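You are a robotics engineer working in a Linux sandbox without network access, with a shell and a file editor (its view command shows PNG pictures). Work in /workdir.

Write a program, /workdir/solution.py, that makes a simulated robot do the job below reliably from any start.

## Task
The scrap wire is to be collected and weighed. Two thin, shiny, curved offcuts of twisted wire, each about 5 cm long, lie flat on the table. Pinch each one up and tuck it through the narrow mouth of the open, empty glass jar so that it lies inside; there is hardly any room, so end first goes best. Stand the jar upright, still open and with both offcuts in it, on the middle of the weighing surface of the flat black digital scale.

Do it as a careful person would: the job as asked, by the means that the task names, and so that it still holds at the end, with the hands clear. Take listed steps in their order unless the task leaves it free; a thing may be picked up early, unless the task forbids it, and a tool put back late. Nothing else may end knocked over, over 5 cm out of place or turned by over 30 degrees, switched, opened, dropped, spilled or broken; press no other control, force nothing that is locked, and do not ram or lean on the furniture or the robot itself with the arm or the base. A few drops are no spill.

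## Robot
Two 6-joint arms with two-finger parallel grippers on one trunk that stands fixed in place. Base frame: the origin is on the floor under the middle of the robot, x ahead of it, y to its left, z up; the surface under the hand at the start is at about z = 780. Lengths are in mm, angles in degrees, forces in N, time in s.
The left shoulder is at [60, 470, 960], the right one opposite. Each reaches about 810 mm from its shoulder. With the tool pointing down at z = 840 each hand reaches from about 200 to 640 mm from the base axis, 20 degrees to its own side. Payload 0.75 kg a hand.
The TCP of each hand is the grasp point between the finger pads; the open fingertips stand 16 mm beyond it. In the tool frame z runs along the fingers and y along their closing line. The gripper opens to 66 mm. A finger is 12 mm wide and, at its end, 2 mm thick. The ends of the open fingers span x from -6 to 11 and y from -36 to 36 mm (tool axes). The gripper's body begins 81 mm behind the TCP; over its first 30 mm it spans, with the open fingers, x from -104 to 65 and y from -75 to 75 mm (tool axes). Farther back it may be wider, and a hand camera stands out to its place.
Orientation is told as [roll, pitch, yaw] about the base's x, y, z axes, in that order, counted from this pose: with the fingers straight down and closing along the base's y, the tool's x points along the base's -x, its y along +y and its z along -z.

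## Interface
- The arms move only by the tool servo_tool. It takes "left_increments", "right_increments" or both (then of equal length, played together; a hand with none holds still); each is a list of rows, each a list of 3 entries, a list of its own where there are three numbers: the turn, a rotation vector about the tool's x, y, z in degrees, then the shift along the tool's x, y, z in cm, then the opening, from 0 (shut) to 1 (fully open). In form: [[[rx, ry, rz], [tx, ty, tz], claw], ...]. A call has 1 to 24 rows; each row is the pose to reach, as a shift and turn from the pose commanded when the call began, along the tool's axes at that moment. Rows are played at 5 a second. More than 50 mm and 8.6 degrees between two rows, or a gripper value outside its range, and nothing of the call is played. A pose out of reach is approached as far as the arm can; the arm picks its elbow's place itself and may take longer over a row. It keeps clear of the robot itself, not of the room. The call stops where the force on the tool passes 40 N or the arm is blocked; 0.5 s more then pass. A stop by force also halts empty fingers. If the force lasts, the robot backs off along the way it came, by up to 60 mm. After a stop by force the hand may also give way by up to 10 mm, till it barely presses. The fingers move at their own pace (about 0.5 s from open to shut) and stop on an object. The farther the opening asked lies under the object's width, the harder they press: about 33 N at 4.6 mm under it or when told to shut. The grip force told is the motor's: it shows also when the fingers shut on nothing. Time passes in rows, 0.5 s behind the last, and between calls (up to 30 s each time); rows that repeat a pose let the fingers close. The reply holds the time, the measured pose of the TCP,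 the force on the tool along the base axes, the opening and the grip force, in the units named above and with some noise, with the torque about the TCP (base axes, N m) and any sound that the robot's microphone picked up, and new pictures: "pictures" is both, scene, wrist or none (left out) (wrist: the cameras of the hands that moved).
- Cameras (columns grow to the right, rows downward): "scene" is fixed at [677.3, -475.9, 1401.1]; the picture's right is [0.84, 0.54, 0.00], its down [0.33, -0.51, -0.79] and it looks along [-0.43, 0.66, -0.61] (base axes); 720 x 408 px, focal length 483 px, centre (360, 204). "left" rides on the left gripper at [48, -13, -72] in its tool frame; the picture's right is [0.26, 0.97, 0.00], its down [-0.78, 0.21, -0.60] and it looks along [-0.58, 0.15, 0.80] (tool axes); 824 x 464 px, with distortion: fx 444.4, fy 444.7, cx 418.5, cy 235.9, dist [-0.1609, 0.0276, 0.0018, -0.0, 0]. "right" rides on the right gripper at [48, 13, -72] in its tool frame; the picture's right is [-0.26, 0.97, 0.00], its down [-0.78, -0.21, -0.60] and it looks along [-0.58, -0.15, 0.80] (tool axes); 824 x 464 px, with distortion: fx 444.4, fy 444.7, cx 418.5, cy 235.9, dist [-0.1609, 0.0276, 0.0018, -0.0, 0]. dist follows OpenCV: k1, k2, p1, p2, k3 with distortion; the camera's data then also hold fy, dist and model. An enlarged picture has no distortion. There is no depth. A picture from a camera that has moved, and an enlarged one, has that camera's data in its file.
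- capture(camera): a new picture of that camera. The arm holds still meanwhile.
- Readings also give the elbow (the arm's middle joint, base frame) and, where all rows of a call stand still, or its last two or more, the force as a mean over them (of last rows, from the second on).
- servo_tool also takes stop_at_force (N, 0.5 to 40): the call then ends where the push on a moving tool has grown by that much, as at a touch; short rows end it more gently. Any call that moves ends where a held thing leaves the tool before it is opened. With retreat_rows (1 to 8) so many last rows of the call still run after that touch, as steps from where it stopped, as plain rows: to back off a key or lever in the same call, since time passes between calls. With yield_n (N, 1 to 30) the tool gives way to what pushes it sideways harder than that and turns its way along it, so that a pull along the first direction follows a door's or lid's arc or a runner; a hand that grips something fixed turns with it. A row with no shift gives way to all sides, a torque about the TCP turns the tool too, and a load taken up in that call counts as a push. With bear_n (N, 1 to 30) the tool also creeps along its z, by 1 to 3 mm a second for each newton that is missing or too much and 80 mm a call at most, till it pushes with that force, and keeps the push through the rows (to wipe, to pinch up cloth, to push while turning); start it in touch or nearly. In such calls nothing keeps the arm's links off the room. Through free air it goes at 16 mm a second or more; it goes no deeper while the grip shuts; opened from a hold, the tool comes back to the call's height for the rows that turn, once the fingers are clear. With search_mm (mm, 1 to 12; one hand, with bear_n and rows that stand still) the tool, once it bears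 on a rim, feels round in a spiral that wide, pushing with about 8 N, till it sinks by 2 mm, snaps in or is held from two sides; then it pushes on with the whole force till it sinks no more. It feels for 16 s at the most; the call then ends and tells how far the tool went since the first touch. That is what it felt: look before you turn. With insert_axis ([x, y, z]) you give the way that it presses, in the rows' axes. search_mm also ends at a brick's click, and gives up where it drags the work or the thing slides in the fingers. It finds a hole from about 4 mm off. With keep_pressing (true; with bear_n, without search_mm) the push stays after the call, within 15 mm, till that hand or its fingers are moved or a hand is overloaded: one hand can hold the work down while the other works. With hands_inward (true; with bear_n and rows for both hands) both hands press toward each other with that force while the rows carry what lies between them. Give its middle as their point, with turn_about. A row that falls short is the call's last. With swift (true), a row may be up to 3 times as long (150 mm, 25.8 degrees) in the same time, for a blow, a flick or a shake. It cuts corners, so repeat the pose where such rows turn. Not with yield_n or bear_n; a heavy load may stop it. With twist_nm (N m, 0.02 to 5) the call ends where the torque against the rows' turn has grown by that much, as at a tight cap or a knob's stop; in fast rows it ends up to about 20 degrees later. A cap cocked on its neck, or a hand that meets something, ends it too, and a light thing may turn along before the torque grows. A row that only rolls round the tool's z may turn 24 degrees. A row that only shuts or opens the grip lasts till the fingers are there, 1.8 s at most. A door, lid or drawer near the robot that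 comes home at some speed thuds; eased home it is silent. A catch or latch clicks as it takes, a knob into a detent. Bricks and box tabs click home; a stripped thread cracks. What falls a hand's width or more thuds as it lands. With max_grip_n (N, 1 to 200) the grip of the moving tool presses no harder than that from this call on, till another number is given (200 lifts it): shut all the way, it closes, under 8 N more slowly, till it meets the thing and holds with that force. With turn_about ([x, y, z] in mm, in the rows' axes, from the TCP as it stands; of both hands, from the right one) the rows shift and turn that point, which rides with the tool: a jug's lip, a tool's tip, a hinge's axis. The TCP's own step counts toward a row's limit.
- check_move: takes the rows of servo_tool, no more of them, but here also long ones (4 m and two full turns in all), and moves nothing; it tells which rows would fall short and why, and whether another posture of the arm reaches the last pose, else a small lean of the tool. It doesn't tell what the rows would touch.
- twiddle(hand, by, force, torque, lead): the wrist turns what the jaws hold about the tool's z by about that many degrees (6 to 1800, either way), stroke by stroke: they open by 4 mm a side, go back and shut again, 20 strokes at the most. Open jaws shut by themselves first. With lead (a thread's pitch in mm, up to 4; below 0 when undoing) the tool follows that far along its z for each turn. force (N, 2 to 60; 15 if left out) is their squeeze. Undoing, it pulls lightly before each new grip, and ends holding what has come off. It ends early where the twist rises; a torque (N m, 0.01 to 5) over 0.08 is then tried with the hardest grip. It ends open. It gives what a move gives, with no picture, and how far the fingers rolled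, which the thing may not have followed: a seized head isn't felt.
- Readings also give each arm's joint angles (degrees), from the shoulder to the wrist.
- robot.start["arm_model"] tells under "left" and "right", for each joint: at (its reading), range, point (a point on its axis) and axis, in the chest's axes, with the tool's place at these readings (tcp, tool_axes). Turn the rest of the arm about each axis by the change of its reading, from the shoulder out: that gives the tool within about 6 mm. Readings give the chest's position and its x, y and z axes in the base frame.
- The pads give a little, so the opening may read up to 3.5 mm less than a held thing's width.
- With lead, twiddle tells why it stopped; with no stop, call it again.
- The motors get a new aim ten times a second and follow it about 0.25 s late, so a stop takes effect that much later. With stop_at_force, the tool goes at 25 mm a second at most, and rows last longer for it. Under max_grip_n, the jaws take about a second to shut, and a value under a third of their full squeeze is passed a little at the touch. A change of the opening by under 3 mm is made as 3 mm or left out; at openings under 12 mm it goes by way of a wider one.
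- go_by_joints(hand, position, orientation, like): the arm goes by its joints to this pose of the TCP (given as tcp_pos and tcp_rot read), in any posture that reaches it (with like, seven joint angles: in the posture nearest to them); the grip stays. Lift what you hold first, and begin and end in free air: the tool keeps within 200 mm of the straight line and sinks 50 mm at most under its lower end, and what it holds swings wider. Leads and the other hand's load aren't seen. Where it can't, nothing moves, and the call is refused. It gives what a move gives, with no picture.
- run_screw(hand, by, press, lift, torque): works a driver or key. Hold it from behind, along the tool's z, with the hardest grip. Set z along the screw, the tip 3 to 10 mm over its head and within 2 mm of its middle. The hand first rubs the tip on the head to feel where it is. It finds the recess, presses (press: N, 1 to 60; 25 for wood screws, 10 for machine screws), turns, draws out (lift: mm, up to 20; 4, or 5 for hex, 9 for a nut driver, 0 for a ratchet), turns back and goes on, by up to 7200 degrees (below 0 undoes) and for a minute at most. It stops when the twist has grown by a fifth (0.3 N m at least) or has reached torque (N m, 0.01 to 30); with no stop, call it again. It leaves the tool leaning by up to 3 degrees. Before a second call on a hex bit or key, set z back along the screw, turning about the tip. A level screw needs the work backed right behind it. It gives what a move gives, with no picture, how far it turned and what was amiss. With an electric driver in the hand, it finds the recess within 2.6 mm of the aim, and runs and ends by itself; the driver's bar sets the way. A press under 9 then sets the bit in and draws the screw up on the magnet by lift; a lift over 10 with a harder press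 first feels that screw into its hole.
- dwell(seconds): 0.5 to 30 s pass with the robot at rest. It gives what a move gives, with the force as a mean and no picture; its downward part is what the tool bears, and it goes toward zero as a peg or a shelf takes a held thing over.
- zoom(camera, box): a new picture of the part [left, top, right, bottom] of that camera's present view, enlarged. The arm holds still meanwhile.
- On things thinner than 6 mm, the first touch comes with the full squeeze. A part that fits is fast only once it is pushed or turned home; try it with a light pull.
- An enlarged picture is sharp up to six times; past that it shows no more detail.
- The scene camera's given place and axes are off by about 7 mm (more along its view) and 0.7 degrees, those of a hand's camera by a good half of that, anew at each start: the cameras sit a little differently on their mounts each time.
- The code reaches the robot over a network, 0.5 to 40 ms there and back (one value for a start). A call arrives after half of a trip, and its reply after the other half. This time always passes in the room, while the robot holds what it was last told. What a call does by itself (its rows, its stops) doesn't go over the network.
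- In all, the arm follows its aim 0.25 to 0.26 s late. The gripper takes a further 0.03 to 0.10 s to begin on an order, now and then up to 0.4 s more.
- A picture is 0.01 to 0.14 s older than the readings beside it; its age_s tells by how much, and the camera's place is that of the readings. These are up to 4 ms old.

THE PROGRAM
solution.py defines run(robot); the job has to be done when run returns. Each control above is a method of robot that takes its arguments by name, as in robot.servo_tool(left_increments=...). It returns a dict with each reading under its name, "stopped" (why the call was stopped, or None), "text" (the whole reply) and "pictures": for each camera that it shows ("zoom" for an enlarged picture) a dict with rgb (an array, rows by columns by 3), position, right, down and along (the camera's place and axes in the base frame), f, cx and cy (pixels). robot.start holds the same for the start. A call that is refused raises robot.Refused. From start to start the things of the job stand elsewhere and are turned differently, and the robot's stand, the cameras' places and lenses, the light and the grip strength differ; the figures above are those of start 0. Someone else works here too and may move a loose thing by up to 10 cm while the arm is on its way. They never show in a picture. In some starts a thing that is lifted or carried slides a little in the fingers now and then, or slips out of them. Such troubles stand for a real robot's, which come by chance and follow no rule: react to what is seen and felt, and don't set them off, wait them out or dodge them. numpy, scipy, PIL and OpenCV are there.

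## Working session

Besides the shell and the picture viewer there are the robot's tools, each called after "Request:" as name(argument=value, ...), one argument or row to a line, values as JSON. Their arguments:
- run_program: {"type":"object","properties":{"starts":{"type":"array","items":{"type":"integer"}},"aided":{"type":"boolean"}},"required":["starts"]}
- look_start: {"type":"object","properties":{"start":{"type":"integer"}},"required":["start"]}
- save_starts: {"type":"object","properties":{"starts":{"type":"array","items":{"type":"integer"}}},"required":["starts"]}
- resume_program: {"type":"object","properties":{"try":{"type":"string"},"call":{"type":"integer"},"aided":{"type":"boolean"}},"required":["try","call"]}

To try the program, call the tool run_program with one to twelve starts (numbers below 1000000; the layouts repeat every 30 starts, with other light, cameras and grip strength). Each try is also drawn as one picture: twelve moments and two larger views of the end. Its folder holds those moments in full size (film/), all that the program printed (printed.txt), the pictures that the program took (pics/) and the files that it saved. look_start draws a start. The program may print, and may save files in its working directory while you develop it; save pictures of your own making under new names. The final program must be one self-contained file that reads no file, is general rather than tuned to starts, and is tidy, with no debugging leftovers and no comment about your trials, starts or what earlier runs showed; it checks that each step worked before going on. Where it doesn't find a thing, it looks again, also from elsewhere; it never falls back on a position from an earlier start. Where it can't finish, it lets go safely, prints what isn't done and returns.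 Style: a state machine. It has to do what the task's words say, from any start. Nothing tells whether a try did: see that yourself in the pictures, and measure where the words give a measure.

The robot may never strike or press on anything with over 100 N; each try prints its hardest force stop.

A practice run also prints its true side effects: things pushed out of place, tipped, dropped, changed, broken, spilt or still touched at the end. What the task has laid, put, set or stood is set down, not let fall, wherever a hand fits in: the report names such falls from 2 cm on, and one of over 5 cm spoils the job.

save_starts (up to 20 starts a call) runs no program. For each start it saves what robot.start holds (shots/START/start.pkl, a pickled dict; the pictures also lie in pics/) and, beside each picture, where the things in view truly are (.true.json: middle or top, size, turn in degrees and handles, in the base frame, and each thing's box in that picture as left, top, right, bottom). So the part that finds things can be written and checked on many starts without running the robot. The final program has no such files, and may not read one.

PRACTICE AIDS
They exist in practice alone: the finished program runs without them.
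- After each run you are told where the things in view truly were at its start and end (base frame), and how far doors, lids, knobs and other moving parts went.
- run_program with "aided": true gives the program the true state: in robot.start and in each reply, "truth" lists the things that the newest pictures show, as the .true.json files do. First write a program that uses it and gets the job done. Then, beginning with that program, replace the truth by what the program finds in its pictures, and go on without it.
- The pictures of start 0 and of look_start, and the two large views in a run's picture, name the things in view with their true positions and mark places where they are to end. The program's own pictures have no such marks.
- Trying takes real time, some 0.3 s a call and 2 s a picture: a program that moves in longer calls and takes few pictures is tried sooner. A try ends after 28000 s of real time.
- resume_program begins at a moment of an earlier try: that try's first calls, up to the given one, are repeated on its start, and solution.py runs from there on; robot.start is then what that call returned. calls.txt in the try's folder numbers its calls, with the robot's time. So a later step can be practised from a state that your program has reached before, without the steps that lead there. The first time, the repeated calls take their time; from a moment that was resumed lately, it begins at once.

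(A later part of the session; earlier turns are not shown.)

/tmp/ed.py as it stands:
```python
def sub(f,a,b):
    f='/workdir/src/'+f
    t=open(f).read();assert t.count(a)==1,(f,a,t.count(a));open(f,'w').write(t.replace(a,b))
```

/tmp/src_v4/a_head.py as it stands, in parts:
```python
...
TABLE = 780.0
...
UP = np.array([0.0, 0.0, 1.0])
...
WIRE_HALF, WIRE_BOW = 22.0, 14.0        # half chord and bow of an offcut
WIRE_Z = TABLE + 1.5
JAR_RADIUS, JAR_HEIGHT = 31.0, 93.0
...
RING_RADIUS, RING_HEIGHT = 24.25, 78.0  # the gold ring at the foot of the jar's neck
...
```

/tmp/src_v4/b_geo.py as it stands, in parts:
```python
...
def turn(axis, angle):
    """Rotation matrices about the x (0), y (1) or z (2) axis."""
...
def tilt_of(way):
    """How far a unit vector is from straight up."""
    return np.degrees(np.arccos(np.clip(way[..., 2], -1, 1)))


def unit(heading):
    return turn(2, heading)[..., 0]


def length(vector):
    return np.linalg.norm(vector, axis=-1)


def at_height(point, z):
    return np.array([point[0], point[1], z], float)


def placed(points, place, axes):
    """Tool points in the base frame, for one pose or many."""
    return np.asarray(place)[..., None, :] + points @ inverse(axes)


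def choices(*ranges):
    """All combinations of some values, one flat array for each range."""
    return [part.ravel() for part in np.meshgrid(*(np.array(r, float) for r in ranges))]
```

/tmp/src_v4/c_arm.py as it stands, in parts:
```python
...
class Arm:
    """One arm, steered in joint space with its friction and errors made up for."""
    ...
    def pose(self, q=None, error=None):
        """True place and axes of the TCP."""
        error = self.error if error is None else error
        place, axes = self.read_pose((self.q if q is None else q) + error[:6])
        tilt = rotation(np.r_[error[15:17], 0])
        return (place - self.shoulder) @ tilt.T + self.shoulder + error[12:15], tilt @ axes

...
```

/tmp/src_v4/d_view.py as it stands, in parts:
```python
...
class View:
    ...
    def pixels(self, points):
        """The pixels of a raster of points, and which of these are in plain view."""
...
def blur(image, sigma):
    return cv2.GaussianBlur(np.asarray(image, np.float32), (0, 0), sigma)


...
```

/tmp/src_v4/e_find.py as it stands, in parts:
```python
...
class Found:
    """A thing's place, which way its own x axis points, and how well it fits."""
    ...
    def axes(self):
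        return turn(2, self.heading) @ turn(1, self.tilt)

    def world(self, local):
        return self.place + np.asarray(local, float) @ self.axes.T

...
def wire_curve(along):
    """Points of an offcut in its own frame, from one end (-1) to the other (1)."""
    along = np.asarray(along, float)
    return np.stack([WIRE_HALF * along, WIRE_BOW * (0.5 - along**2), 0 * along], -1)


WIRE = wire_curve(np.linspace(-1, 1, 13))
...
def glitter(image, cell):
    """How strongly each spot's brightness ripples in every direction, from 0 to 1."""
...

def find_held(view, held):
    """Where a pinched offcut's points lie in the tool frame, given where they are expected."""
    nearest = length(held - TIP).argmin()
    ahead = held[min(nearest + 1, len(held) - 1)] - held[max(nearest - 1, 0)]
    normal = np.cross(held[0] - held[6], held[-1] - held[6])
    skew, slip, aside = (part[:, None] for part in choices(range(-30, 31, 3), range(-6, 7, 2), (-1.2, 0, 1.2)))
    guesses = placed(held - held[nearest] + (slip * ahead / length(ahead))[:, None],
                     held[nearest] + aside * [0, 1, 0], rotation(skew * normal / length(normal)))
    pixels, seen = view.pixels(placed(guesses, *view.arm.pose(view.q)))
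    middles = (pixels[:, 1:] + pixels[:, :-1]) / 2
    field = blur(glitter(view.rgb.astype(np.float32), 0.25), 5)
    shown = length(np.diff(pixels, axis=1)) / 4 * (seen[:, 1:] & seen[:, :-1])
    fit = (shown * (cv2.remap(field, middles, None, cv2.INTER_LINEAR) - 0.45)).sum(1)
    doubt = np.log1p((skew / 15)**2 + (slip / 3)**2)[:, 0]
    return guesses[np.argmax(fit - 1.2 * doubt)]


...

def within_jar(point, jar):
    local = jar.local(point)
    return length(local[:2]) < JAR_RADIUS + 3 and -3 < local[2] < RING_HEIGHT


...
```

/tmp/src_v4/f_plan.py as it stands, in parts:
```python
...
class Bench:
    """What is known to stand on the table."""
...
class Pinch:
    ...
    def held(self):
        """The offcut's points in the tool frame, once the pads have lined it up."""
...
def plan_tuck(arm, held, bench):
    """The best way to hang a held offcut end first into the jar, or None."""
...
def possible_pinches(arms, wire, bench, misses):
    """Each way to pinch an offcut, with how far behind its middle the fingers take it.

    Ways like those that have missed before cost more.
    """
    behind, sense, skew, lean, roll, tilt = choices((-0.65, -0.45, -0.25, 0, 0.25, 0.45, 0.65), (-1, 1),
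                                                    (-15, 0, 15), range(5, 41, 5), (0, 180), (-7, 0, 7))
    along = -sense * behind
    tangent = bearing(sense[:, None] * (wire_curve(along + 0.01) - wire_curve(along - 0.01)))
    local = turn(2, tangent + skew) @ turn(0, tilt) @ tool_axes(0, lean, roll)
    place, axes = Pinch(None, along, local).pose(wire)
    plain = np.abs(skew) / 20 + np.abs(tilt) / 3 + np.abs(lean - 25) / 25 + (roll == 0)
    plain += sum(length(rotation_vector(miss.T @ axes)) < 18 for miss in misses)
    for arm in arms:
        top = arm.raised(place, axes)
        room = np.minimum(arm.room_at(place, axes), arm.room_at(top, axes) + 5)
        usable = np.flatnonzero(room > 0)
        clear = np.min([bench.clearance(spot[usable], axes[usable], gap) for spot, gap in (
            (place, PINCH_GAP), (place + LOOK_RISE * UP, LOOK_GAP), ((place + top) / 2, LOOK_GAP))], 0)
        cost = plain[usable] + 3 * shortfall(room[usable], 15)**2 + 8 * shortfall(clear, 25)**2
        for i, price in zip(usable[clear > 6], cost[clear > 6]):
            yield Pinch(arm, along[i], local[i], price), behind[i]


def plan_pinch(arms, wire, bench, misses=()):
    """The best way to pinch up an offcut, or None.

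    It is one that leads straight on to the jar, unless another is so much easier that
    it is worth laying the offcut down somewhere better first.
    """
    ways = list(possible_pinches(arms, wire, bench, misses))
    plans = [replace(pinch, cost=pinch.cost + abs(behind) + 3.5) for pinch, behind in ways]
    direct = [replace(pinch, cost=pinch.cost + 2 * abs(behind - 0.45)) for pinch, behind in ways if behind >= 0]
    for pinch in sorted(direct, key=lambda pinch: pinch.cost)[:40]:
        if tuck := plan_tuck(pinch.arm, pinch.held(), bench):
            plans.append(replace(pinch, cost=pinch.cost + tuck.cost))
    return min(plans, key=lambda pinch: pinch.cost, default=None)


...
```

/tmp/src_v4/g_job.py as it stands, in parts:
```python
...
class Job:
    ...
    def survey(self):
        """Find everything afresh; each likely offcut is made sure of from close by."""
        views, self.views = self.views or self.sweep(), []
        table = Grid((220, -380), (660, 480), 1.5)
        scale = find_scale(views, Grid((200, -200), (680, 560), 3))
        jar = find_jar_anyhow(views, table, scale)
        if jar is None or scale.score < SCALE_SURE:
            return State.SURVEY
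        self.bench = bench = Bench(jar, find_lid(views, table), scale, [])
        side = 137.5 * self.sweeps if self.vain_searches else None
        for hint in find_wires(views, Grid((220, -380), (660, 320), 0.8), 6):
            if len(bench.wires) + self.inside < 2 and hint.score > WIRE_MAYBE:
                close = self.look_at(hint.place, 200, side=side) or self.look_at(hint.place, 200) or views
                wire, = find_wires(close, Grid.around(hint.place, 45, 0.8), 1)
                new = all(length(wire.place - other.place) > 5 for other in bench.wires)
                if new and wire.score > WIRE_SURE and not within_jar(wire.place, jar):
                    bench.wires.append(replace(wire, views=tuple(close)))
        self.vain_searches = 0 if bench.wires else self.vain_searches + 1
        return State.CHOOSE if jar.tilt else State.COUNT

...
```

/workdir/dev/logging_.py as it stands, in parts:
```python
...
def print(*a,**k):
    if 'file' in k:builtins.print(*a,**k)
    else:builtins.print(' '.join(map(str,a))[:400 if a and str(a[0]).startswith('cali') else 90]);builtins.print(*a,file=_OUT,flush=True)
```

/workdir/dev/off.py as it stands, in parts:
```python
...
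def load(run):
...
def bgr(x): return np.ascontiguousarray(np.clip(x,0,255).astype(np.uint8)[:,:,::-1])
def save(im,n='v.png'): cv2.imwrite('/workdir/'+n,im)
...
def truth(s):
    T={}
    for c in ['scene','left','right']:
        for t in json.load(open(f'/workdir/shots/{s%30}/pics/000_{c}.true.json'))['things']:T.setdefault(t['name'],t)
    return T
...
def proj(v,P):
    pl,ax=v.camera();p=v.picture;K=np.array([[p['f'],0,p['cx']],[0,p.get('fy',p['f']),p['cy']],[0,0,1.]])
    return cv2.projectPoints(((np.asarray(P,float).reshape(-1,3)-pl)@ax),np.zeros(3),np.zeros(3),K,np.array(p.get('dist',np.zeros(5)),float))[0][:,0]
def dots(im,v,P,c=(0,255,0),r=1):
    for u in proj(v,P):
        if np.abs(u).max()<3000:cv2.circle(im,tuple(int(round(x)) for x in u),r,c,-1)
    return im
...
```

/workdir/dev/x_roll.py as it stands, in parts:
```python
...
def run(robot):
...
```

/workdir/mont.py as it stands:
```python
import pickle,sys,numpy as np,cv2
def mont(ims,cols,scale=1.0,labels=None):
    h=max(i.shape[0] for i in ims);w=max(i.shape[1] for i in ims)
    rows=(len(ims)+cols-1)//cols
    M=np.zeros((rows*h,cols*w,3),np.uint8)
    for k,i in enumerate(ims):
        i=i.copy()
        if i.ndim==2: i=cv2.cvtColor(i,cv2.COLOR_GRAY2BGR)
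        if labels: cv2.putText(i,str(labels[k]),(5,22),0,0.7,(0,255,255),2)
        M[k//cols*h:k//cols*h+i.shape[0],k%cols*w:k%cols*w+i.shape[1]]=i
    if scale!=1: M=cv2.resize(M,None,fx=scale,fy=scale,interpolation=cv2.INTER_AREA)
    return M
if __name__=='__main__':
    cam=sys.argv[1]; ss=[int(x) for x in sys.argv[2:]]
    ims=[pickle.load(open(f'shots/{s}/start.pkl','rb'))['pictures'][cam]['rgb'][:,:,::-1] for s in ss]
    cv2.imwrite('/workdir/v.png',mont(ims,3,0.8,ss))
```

View /workdir/v.png

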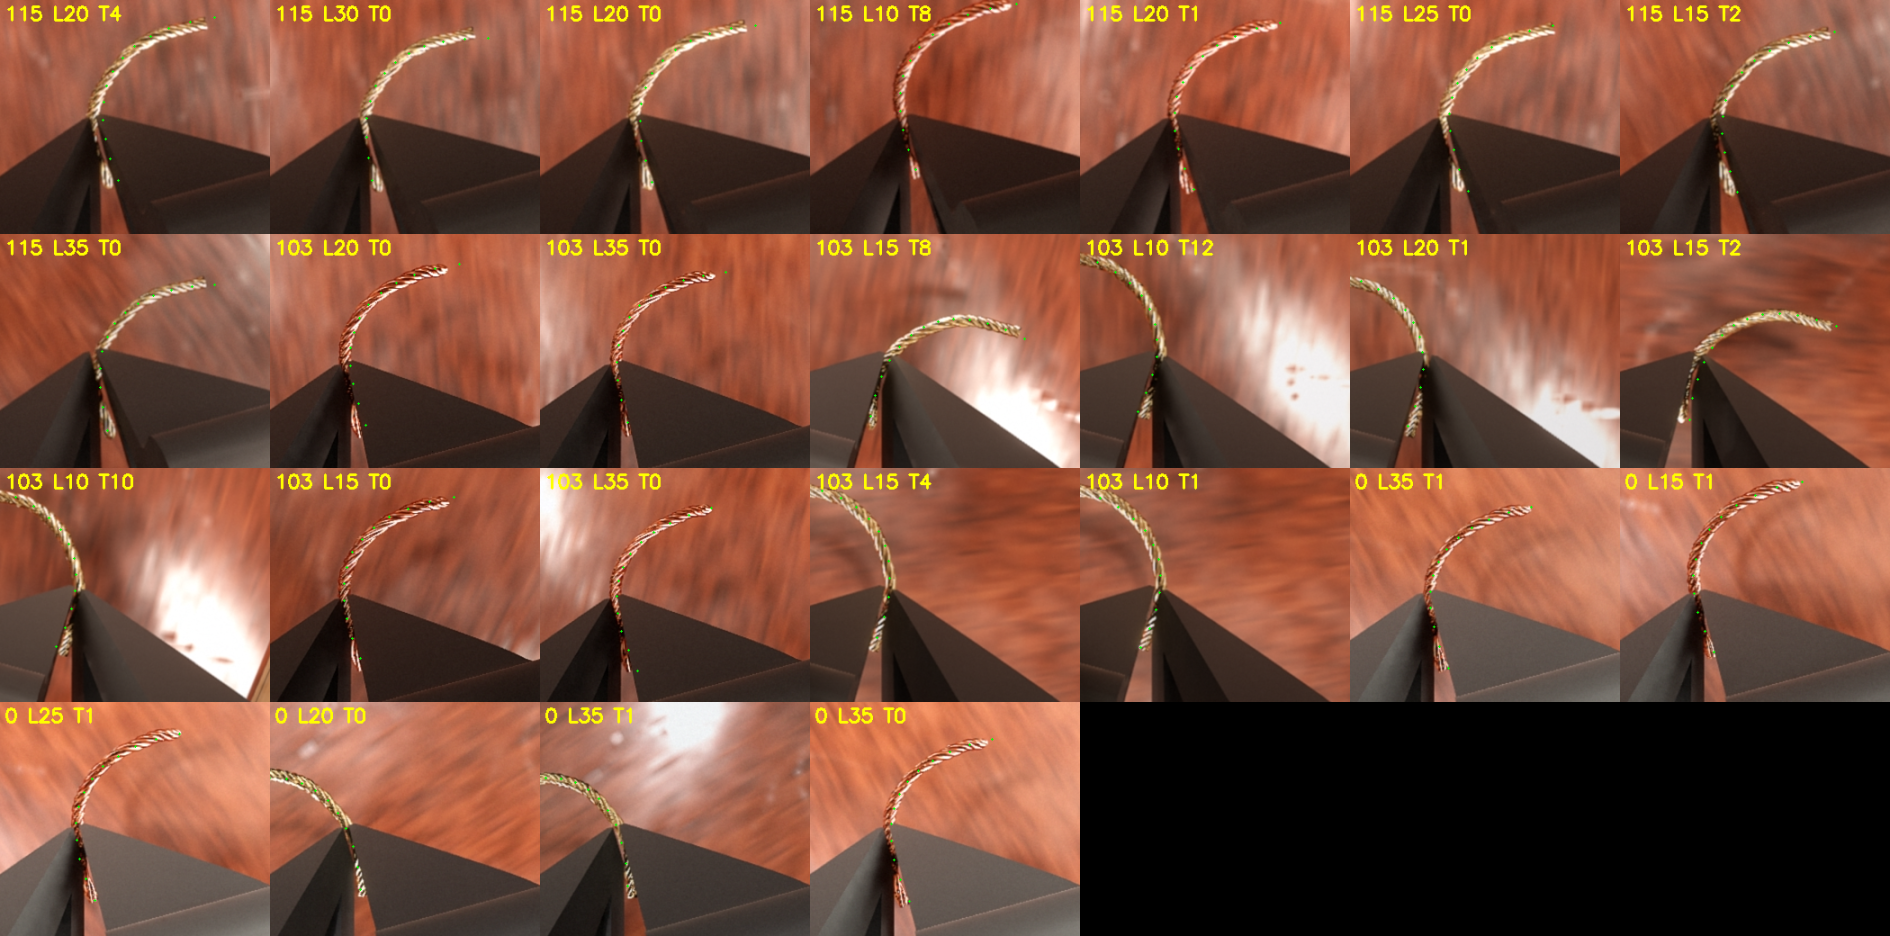

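```bash
cd /workdir; cat > dev/t28.py <<'E'
exec(open('/workdir/dev/off.py').read())
from multiprocessing import Pool
cv2.setNumThreads(1)
import time
def bench_of(s):
    T=truth(s);f=lambda t,z,h=0:Found(at_height(t['centre'],z),t['yaw']+h,1.0)
    ws=[f(t,WIRE_Z,WH) for n,t in T.items() if 'offcut' in n]
    return Bench(f(T['empty bead jar'],TABLE),f(T['lid of the empty bead jar'],TABLE),f(T['bead scale'],TABLE+18,90),ws)
WH=0
def one(s):
    rb=types.SimpleNamespace(start=pickle.load(open(f'/workdir/shots/{s}/start.pkl','rb')));arms=[Arm(rb,x) for x in('left','right')]
    try:b=bench_of(s)
    except KeyError as e:return f'{s} missing {e}'
    o=f'{s:2d}'
    for w in b.wires:
        t0=time.process_time();p=plan_pinch(arms,w,b);dt=time.process_time()-t0
        if p is None:o+=' | none';continue
        t=plan_tuck(p.arm,p.held(),b);o+=f' | {p.arm.side[0]} a{p.along:+.2f} L{tilt_of(-p.axes[:,2]):.0f} c{p.cost:.1f}'
        if t:
            W=placed(p.held(),t.offset,t.axes);o+=f' tuck c{t.cost:.1f} r{length(W[:,:2]).max():.0f} d{93-W[:,2].mean():.0f} L{tilt_of(-t.axes[:,2]):.0f}'
        else:o+=' LAY'
    return o
if __name__=='__main__':
    with Pool(4) as p:print('\n'.join(p.map(one,range(30))))
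E
python - <<'E'
exec(open('/workdir/dev/off.py').read())
A,V,D=load('021_start0');r=D['R'][0];print(r['wire']['heading'],r['wire']['place'],[ (t['name'],t['yaw'],t['centre']) for t in (V[r['i0']].e['truth']) if 'offcut' in t['name']])
E
python dev/t28.py > /tmp/old28.txt
python - <<'E'
exec(open('/tmp/ed.py').read())
sub('f_plan.py','''    behind, sense, skew, lean, roll, tilt = choices((-0.65, -0.45, -0.25, 0, 0.25, 0.45, 0.65), (-1, 1),
                                                    (-15, 0, 15), range(5, 41, 5), (0, 180), (-7, 0, 7))
''','''    behind, sense, skew, lean, roll, tilt = choices((-0.65, 0, 0.65), (-1, 1), (-20, -10, 0, 10, 20),
                                                    range(5, 41, 5), (0, 180), (-7, 0, 7))
''')
sub('f_plan.py',"pinch.cost + 2 * abs(behind - 0.45))","pinch.cost + 2 * (0.65 - behind))")
E
python dev/t28.py > /tmp/new28.txt; cat /tmp/old28.txt | head -30 | cut -c1-110 > /tmp/a; paste -d'\n' /tmp/a /tmp/new28.txt
```

```text
184.0 [340.7  37.1 781.5] [('twisted copper offcut', -25.0, [507.0, -66.0, 781.0]), ('twisted brass offcut', 6.0, [340.0, 38.0, 781.0])]
 0 | r a-0.65 L30 c0.6 tuck c0.0 r9 d3 L50 | r a-0.65 L25 c1.8 tuck c0.4 r10 d2 L50
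 0 | r a-0.65 L30 c0.2 tuck c0.0 r9 d3 L50 | r a+0.65 L30 c1.3 tuck c0.0 r9 d3 L50
 1 | r a+0.65 L25 c0.8 tuck c0.4 r8 d1 L55 | l a-0.45 L35 c1.6 tuck c0.4 r10 d3 L40
 1 | r a+0.65 L25 c0.4 tuck c0.4 r8 d1 L55 | l a-0.65 L25 c1.4 tuck c0.4 r8 d1 L55
 2 | r a+0.65 L25 c0.9 tuck c0.4 r8 d1 L55 | r a+0.45 L25 c0.7 tuck c0.7 r10 d1 L45
 2 | r a+0.65 L25 c0.5 tuck c0.4 r8 d1 L55 | r a+0.65 L25 c0.4 tuck c0.4 r8 d1 L55
 3 | l a-0.65 L25 c1.6 tuck c0.5 r8 d1 L55 | r a+0.45 L35 c0.7 tuck c0.3 r10 d3 L40
 3 | l a-0.65 L30 c1.1 tuck c0.3 r9 d3 L50 | r a+0.65 L35 c0.9 tuck c0.0 r10 d8 L40
 4 | r a+0.45 L35 c0.6 tuck c0.2 r10 d3 L40 | r a+0.45 L30 c0.8 tuck c0.6 r11 d3 L40
 4 | r a+0.65 L25 c0.4 tuck c0.4 r8 d1 L55 | l a+0.65 L25 c0.9 tuck c0.4 r8 d1 L55
 5 | r a-0.45 L25 c1.7 tuck c0.8 r10 d1 L45 | r a-0.45 L35 c1.1 tuck c0.2 r10 d3 L40
 5 | r a+0.65 L10 c1.8 tuck c1.0 r10 d1 L60 | r a-0.65 L35 c0.9 tuck c-0.1 r10 d8 L40
 6 | r a+0.45 L30 c0.8 tuck c0.6 r11 d3 L40 | r a-0.45 L10 c4.1 tuck c1.9 r14 d2 L45
 6 | r a+0.65 L25 c0.4 tuck c0.4 r8 d1 L55 | r a+0.65 L40 c4.0 tuck c-0.1 r10 d7 L40
 7 | r a-0.45 L30 c1.0 tuck c0.7 r11 d3 L40 | r a+0.45 L35 c1.1 tuck c0.4 r10 d3 L40
 7 | r a-0.65 L25 c0.9 tuck c0.4 r8 d1 L55 | r a+0.65 L30 c1.1 tuck c0.2 r8 d1 L55
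 8 | r a+0.65 L25 c0.8 tuck c0.4 r8 d1 L55 | r a-0.65 L25 c0.8 tuck c0.4 r8 d1 L55
 8 | r a+0.65 L25 c0.4 tuck c0.4 r8 d1 L55 | r a-0.65 L25 c0.4 tuck c0.4 r8 d1 L55
 9 | r a+0.65 L35 c8.1 LAY | r a+0.45 L35 c1.8 tuck c0.1 r9 d1 L45
 9 | r a+0.65 L35 c7.5 LAY | r a+0.65 L35 c0.8 tuck c-0.1 r9 d5 L45
10 | r a+0.65 L20 c1.3 tuck c0.6 r9 d1 L55 | l a+0.65 L30 c3.5 tuck c0.3 r9 d3 L50
10 | r a+0.65 L35 c0.8 tuck c-0.1 r10 d8 L40 | l a+0.65 L30 c2.4 tuck c0.3 r9 d3 L50
11 | r a-0.45 L20 c1.4 tuck c1.2 r11 d1 L45 | r a-0.45 L20 c1.5 tuck c1.2 r11 d1 L45
11 | r a-0.65 L20 c1.1 tuck c0.6 r9 d1 L55 | r a-0.65 L20 c1.4 tuck c0.6 r9 d1 L55
12 | r a+0.65 L35 c0.7 tuck c-0.1 r10 d8 L40 | r a+0.45 L30 c1.0 tuck c0.6 r11 d3 L40
12 | r a+0.65 L35 c0.3 tuck c-0.1 r10 d8 L40 | r a+0.65 L25 c0.9 tuck c0.4 r8 d1 L55
13 | r a-0.45 L25 c1.6 tuck c0.6 r10 d1 L45 | r a-0.65 L25 c1.5 tuck c0.4 r8 d1 L55
13 | r a-0.65 L25 c2.3 tuck c0.5 r10 d4 L45 | r a-0.65 L30 c0.8 tuck c0.1 r9 d3 L50
14 | r a-0.65 L30 c0.9 tuck c-0.0 r9 d3 L50 | l a-0.65 L25 c1.5 tuck c0.4 r8 d1 L55
14 | r a-0.65 L30 c0.5 tuck c-0.0 r9 d3 L50 | l a-0.65 L25 c0.9 tuck c0.4 r8 d1 L55
15 | l a+0.45 L20 c4.5 tuck c1.3 r11 d0 L45 | r a+0.45 L25 c0.6 tuck c0.6 r10 d1 L45
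15 | l a+0.65 L20 c4.3 tuck c0.8 r10 d3 L50 | r a-0.65 L30 c0.3 tuck c0.1 r9 d3 L50
16 | r a-0.45 L25 c2.5 tuck c0.9 r10 d1 L45 | l a+0.45 L25 c0.8 tuck c0.8 r10 d1 L45
16 | r a-0.65 L15 c3.1 tuck c0.9 r10 d1 L55 | l a+0.65 L25 c0.9 tuck c0.4 r8 d1 L55
17 | r a+0.65 L35 c0.8 tuck c-0.1 r9 d3 L50 | l a+0.65 L25 c0.9 tuck c0.5 r8 d1 L55
17 | r a+0.65 L35 c0.4 tuck c-0.1 r9 d3 L50 | l a+0.65 L25 c0.5 tuck c0.5 r8 d1 L55
18 | r a+0.65 L35 c0.9 tuck c-0.1 r9 d5 L45 | l a-0.45 L25 c1.0 tuck c0.9 r10 d1 L45
18 | r a+0.65 L35 c0.5 tuck c-0.1 r9 d5 L45 | l a-0.65 L25 c0.9 tuck c0.4 r8 d1 L55
19 | r a+0.65 L25 c0.8 tuck c0.4 r8 d1 L55 | r a+0.65 L10 c2.2 tuck c1.0 r10 d1 L60
19 | r a+0.65 L25 c0.4 tuck c0.4 r8 d1 L55 | r a+0.65 L10 c1.8 tuck c1.0 r10 d1 L60
20 | r a+0.45 L25 c0.6 tuck c0.6 r10 d1 L45 | r a+0.25 L25 c3.9 LAY
20 | r a+0.65 L25 c0.3 tuck c0.3 r10 d5 L45 | r a+0.65 L25 c4.2 LAY
21 | r a+0.45 L35 c0.5 tuck c0.1 r9 d1 L45 | r a+0.65 L36 c5.4 tuck c0.1 r10 d6 L45
21 | r a+0.65 L35 c0.3 tuck c-0.1 r9 d5 L45 | r a+0.65 L40 c3.6 tuck c-0.3 r9 d5 L45
22 | r a+0.45 L30 c0.8 tuck c0.6 r11 d3 L40 | r a-0.45 L35 c0.6 tuck c0.2 r10 d3 L40
22 | r a+0.65 L25 c0.4 tuck c0.4 r8 d1 L55 | r a-0.65 L35 c0.4 tuck c-0.1 r10 d8 L40
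23 | r a+0.65 L25 c0.9 tuck c0.3 r10 d5 L45 | r a+0.45 L30 c0.6 tuck c0.4 r10 d1 L45
23 | r a+0.65 L25 c0.5 tuck c0.3 r10 d5 L45 | r a+0.65 L35 c0.3 tuck c-0.1 r9 d5 L45
24 | r a-0.45 L35 c0.6 tuck c0.1 r9 d1 L45 | r a+0.45 L30 c0.6 tuck c0.4 r10 d1 L45
24 | r a-0.65 L35 c0.3 tuck c-0.1 r9 d5 L45 | r a+0.65 L30 c0.3 tuck c0.1 r9 d3 L50
25 | r a+0.65 L30 c1.0 tuck c0.2 r8 d1 L55 | r a-0.65 L25 c1.5 tuck c0.4 r8 d1 L55
25 | r a+0.65 L30 c0.6 tuck c0.2 r8 d1 L55 | r a-0.65 L25 c1.0 tuck c0.4 r8 d1 L55
26 | r a-0.45 L35 c0.6 tuck c0.2 r10 d3 L40 | l a+0.65 L15 c1.9 tuck c0.9 r10 d1 L55
26 | r a+0.65 L35 c0.3 tuck c-0.1 r10 d8 L40 | l a+0.65 L15 c1.5 tuck c0.9 r10 d1 L55
27 | r a-0.45 L25 c4.0 LAY | l a-0.45 L35 c2.0 tuck c0.6 r11 d3 L35
27 | r a-0.65 L25 c4.2 LAY | l a-0.65 L30 c1.6 tuck c0.4 r9 d2 L50
28 | r a+0.45 L20 c2.1 tuck c1.2 r11 d1 L45 | l a-0.65 L30 c5.2 LAY
28 | r a-0.65 L20 c2.2 tuck c0.6 r9 d1 L55 | l a-0.65 L30 c5.4 LAY
29 | r a-0.65 L25 c0.8 tuck c0.4 r8 d1 L55 | l a+0.45 L25 c0.6 tuck c0.6 r10 d1 L45
29 | r a-0.65 L25 c0.4 tuck c0.4 r8 d1 L55 | l a+0.65 L25 c0.3 tuck c0.3 r10 d5 L45
```

```bash
cd /workdir; sed -i 's/^WH=0/WH=180/' dev/t28.py; python dev/t28.py | grep -n 'none\|LAY\|missing'; for r in runs/01[0-6]*; do echo -n "$(basename $r): "; tail -1 $r/printed.txt | cut -c1-10 >/dev/null; grep '^== ' $r/log.txt | awk '{printf "%s ", substr($2,1,4)}' | grep -o '\(lift\|aim\|tuck\|pinc\) \(reco\|aim \|lay_\)' | grep -v 'lift aim' | tr '\n' ';'; echo; done | grep ';'
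cat > dev/t29.py <<'E'
exec(open('/workdir/dev/off.py').read())
from multiprocessing import Pool
cv2.setNumThreads(1)
def shift(a,b,held):
    px,seen=a.pixels(placed(held,*a.arm.pose(a.q))[None]);px=px[0][seen[0]]
    mask=np.zeros(a.rgb.shape[:2],np.uint8)
    if len(px)<2:return (0,0,0)
    cv2.polylines(mask,[np.int32(px)],False,1,11)
    f=[]
    for v in(a,b):
        s=np.log(v.rgb.mean(2)+25);f.append(blur(s,0.8)-blur(s,2.5))
    x,y=f[0][mask>0],f[1][mask>0]
    return (np.corrcoef(x,y)[0,1],len(px),0)
def one(run):
    try:A,V,D=load(run)
    except Exception as e:return []
    out=[]
    for i,v in enumerate(V):
        if v.tag=='tuck' and V[i-1].tag=='aim':
            k=max(j for j in range(i) if V[j].tag=='lift');h=v.e['held']
            ims=[bgr(V[j].rgb)[:200,330:600] for j in(k,i-1,i)]
            out.append((shift(V[i-1],v,h)[0],shift(V[k],V[i-1],h)[0],f'{run[1:3]}_{run[9:]} {i}',np.hstack(ims)))
    return out
if __name__=='__main__':
    runs=[r.split('/')[-1] for p in sys.argv[1:] for r in sorted(glob.glob(f'/workdir/runs/{p}*'))]
    with Pool(4) as p:R=sum(p.map(one,runs),[])
    R.sort(key=lambda r:r[0]);print(len(R),np.round([r[0] for r in R],2));print(np.round([r[1] for r in R],2))
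    save(mont([r[3] for r in R[:12]],3,0.75,[f'{r[2]} {r[0]:.2f} {r[1]:.2f}' for r in R[:12]]))
E
python dev/t29.py 012 013 014 015 016
```

```text
4: 3 | l a-0.65 L25 c4.2 LAY | l a+0.65 L35 c4.6 tuck c0.2 r9 d5 L45
8: 7 | r a+0.65 L15 c2.6 tuck c1.1 r11 d1 L55 | r a-0.00 L25 c4.2 LAY
10: 9 | r a+0.65 L35 c3.7 tuck c-0.1 r9 d5 L45 | r a+0.65 L35 c4.9 LAY
13:12 | r a-0.65 L35 c0.3 tuck c-0.1 r10 d8 L40 | r a-0.00 L25 c4.2 LAY
15:14 | r a-0.65 L30 c5.1 LAY | l a+0.65 L10 c1.9 tuck c1.1 r11 d2 L55
18:17 | r a+0.65 L30 c4.5 LAY | r a-0.65 L30 c1.0 tuck c-0.0 r9 d3 L50
22:21 | r a-0.65 L20 c0.8 tuck c0.6 r11 d6 L45 | r a+0.65 L30 c5.5 LAY
23:22 | r a-0.65 L35 c1.8 tuck c-0.1 r10 d8 L40 | r a+0.00 L25 c4.0 LAY
26:25 | r a+0.65 L25 c4.2 LAY | r a-0.65 L25 c0.4 tuck c0.4 r8 d1 L55
010_start2: pinc aim ;pinc aim ;tuck aim ;tuck aim ;
010_start3: pinc aim ;pinc aim ;aim aim ;aim aim ;
010_start5: pinc aim ;pinc aim ;pinc reco;pinc aim ;pinc aim ;
010_start6: pinc aim ;pinc reco;
010_start8: pinc aim ;pinc aim ;
010_start9: pinc reco;
011_start33: pinc aim ;pinc aim ;
011_start36: pinc aim ;pinc reco;pinc aim ;
011_start37: pinc aim ;pinc aim ;
011_start39: pinc aim ;
011_start42: pinc aim ;pinc aim ;
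011_start45: pinc aim ;pinc aim ;
011_start51: pinc aim ;pinc aim ;
011_start57: pinc aim ;pinc aim ;
013_start39: pinc aim ;pinc aim ;pinc aim ;
013_start63: pinc aim ;pinc aim ;pinc aim ;
013_start70: pinc aim ;pinc aim ;
013_start75: pinc aim ;pinc aim ;
013_start81: pinc aim ;pinc aim ;pinc aim ;
013_start87: pinc aim ;pinc aim ;pinc aim ;
014_start103: pinc aim ;pinc aim ;
014_start104: pinc aim ;pinc aim ;pinc aim ;
014_start106: pinc aim ;pinc reco;
014_start108: pinc aim ;pinc aim ;
014_start109: pinc aim ;pinc aim ;
014_start110: pinc aim ;pinc reco;
014_start112: pinc aim ;pinc aim ;
014_start113: pinc aim ;pinc aim ;
014_start114: pinc aim ;
014_start116: pinc aim ;pinc aim ;
014_start94: pinc aim ;pinc aim ;
015_start66: tuck reco;
016_start29: tuck aim ;multiprocessing.pool.RemoteTraceback: 
"""
Traceback (most recent call last):
  File "/workdir/dev/t29.py", line 20, in one
    k=max(j for j in range(i) if V[j].tag=='lift');h=v.e['held']
ValueError: max() iterable argument is empty
"""

The above exception was the direct cause of the following exception:

Traceback (most recent call last):
  File "/workdir/dev/t29.py", line 26, in <module>
    with Pool(4) as p:R=sum(p.map(one,runs),[])
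                            ~~~~~^^^^^^^^^^
ValueError: max() iterable argument is empty
```

View /workdir/v.png

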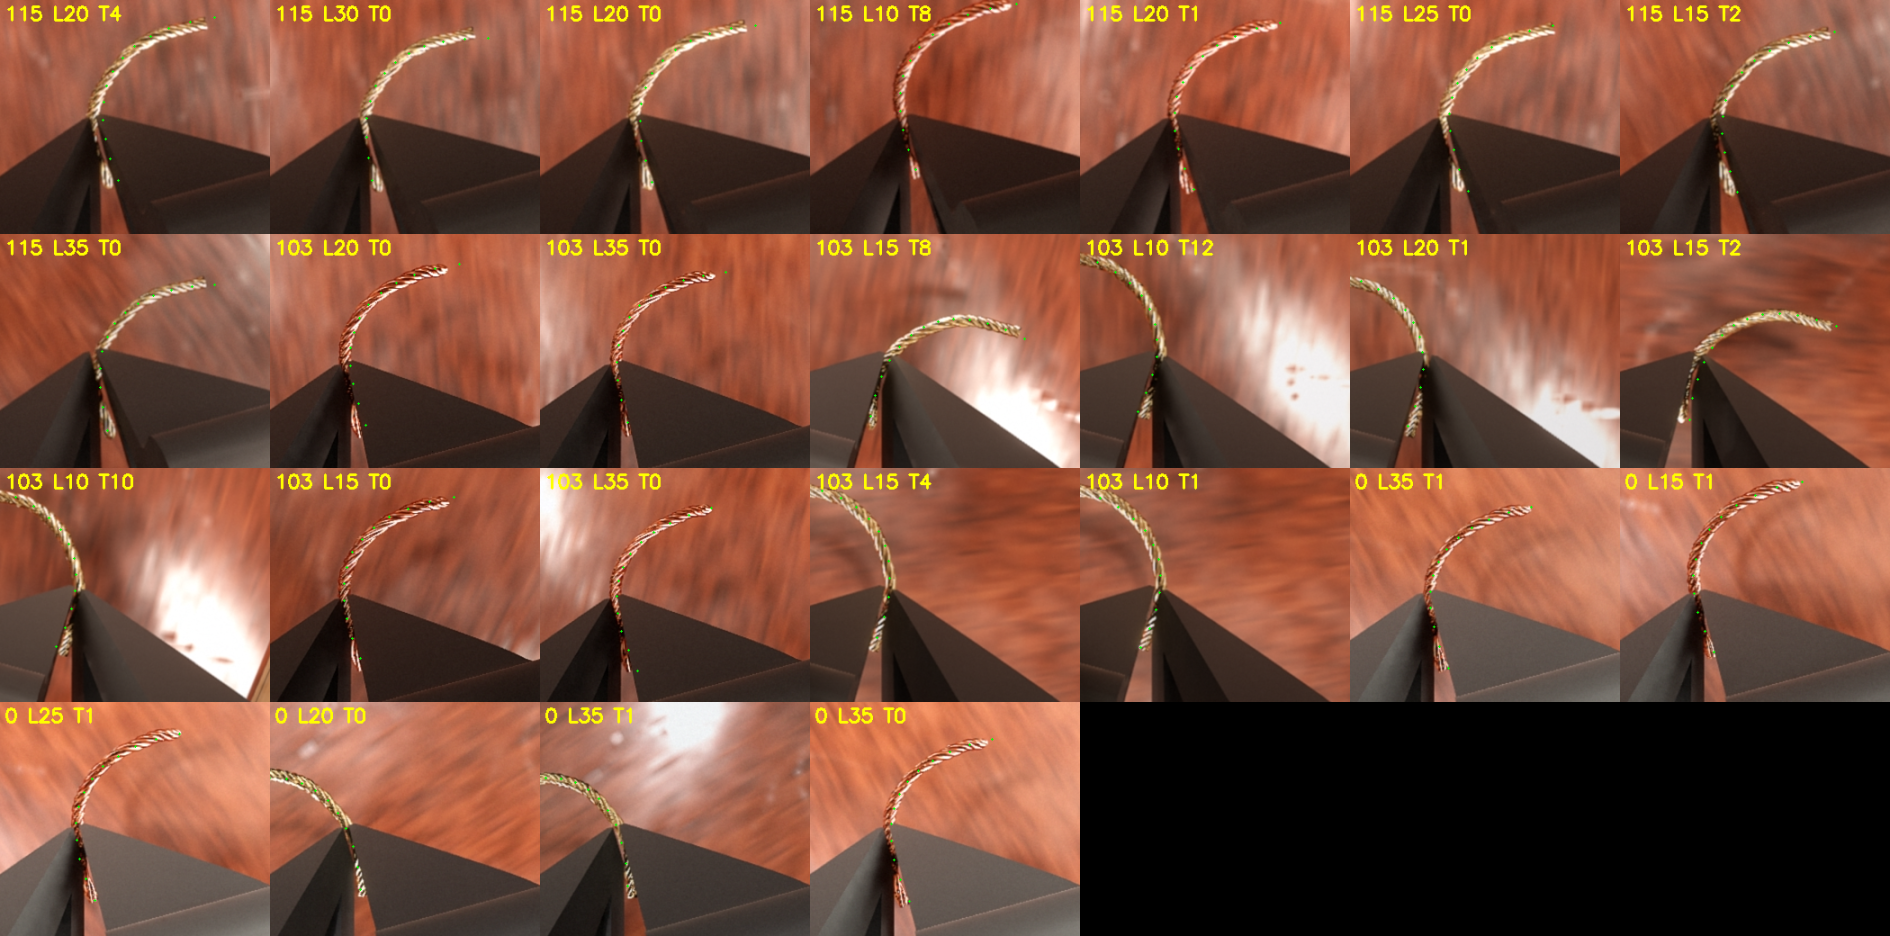

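```bash
cd /workdir; sed -i "s/V\[j\].tag=='lift'/V[j].tag in('lift','pinch')/" dev/t29.py; python dev/t29.py 011 012 013 014 015 016
```

```text
80 [0.08 0.12 0.15 0.19 0.24 0.39 0.4  0.42 0.45 0.45 0.46 0.48 0.49 0.5  0.5  0.5  0.51 0.52 0.54 0.6  0.6  0.62 0.63 0.63 0.65 0.65 0.66 0.66 0.67 0.67 0.69 0.69 0.71 0.71 0.72 0.73 0.73 0.73 0.73 0.74 0.74 0.74 0.75
 0.75 0.75 0.76 0.77 0.77 0.78 0.79 0.79 0.79 0.79 0.79 0.79 0.8  0.8  0.8  0.81 0.82 0.82 0.83 0.83 0.83 0.84 0.84 0.85 0.85 0.85 0.86 0.86 0.86 0.86 0.87 0.87 0.88 0.88 0.89 0.89 0.9 ]
[ 0.14  0.02  0.05  0.03  0.18 -0.07  0.11 -0.13 -0.27 -0.08 -0.24 -0.09  0.15 -0.08  0.09 -0.31 -0.23  0.06 -0.13  0.02  0.16  0.04  0.09 -0.19  0.06  0.28 -0.04  0.22 -0.13  0.19  0.37  0.22 -0.03 -0.31 -0.28  0.05
 -0.19 -0.57  0.23  0.27 -0.15  0.21  0.02  0.03 -0.22 -0.12  0.15  0.25 -0.01 -0.14  0.28 -0.06 -0.2   0.21  0.09  0.03 -0.35 -0.04  0.02  0.36 -0.2  -0.28  0.34 -0.17 -0.39  0.09  0.28 -0.05  0.17 -0.19 -0.01 -0.11
  0.26  0.17  0.05  0.12  0.06  0.35 -0.2   0.08]
```

View /workdir/v.png

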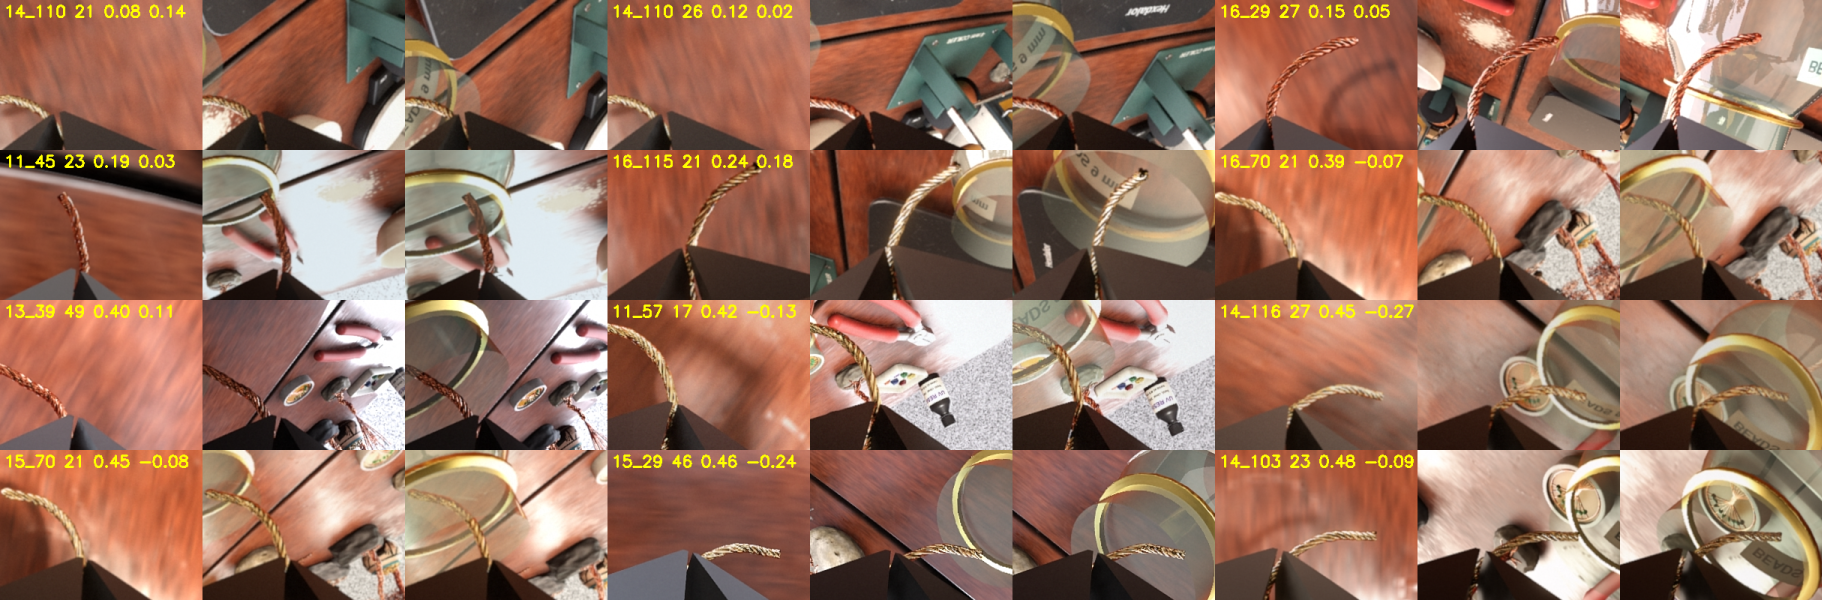

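```bash
cd /workdir; python - <<'E'
exec(open('/tmp/ed.py').read())
sub('e_find.py','''def find_held(view, held):''','''def wire_on_rim(view, jar):
    """The likeliest offcut that hangs across the jar's mouth, scored by its faintest part."""
    heading, aside = choices(range(0, 180, 2), np.arange(-8, 8.1, 0.8))
    middles = jar.place + (JAR_HEIGHT - WIRE_BOW / 2) * UP + aside[:, None] * unit(heading + 90)
    hanging = wire_curve(np.linspace(-1, 1, 42)) @ turn(0, 90)
    field = glitter(view.rgb.astype(np.float32), 0.3)
    left, on, right = (cv2.remap(field, view.pixels(placed(hanging + [0, y, 0], middles, turn(2, heading)))[0],
                                 None, cv2.INTER_LINEAR) for y in (-4, 0, 4))
    scores = (on - (left + right) / 2).reshape(len(heading), 6, -1).mean(2).min(1)
    best = scores.argmax()
    return Found(middles[best], heading[best], scores[best])


def find_held(view, held):''')
sub('e_find.py','''def within_jar(point, jar):
    local = jar.local(point)
    return length(local[:2]) < JAR_RADIUS + 3 and -3 < local[2] < RING_HEIGHT
''','''def within_jar(wire, jar):
    """Whether an offcut that seems to lie on the table is one seen through the jar's glass."""
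    local = jar.local(wire.world(WIRE))
    return length(local[:, :2]).mean() < JAR_RADIUS + jar.tilt / 20 and -3 < local[:, 2].mean() < RING_HEIGHT
''')
sub('g_job.py','within_jar(wire.place, jar)','within_jar(wire, jar)')
E
cat > dev/t30.py <<'E'
exec(open('/workdir/dev/off.py').read())
from multiprocessing import Pool
cv2.setNumThreads(1)
def one(run):
    try:A,V,D=load(run)
    except Exception as e:return []
    out=[]
    for i,v in enumerate(V):
        if v.tag in('count','sab') and v.e.get('B'):
            j=Found(**v.e['B']['jar']);w=wire_on_rim(v,j);im=bgr(v.rgb)
            dots(im,v,w.world(wire_curve(np.linspace(-1,1,7))@turn(0,90)));c=proj(v,j.place+85*UP)[0].astype(int)
            im=cv2.copyMakeBorder(im,300,300,300,300,cv2.BORDER_CONSTANT);c=np.clip(c,-150,[900,600])+300
            out.append((w.score,f'{run[1:3]}_{run[9:]} {i} {w.score:.2f}',im[c[1]-110:c[1]+110,c[0]-110:c[0]+110]))
    return out
if __name__=='__main__':
    runs=[r.split('/')[-1] for p in sys.argv[1:] for r in sorted(glob.glob(f'/workdir/runs/{p}*'))]
    with Pool(4) as p:R=sum(p.map(one,runs),[])
    R.sort(key=lambda r:-r[0]);print(len(R),np.round([r[0] for r in R[:40]],2))
    save(mont([r[2] for r in R[:24]],8,1,[r[1] for r in R[:24]]))
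E
python dev/t30.py 011 012 013 014 015 016
```

```text
266 [0.45 0.29 0.25 0.23 0.2  0.2  0.2  0.18 0.17 0.17 0.16 0.15 0.15 0.15 0.14 0.14 0.14 0.13 0.13 0.13 0.13 0.13 0.13 0.13 0.13 0.13 0.12 0.12 0.12 0.12 0.12 0.12 0.12 0.12 0.12 0.11 0.11 0.11 0.11 0.11]
```

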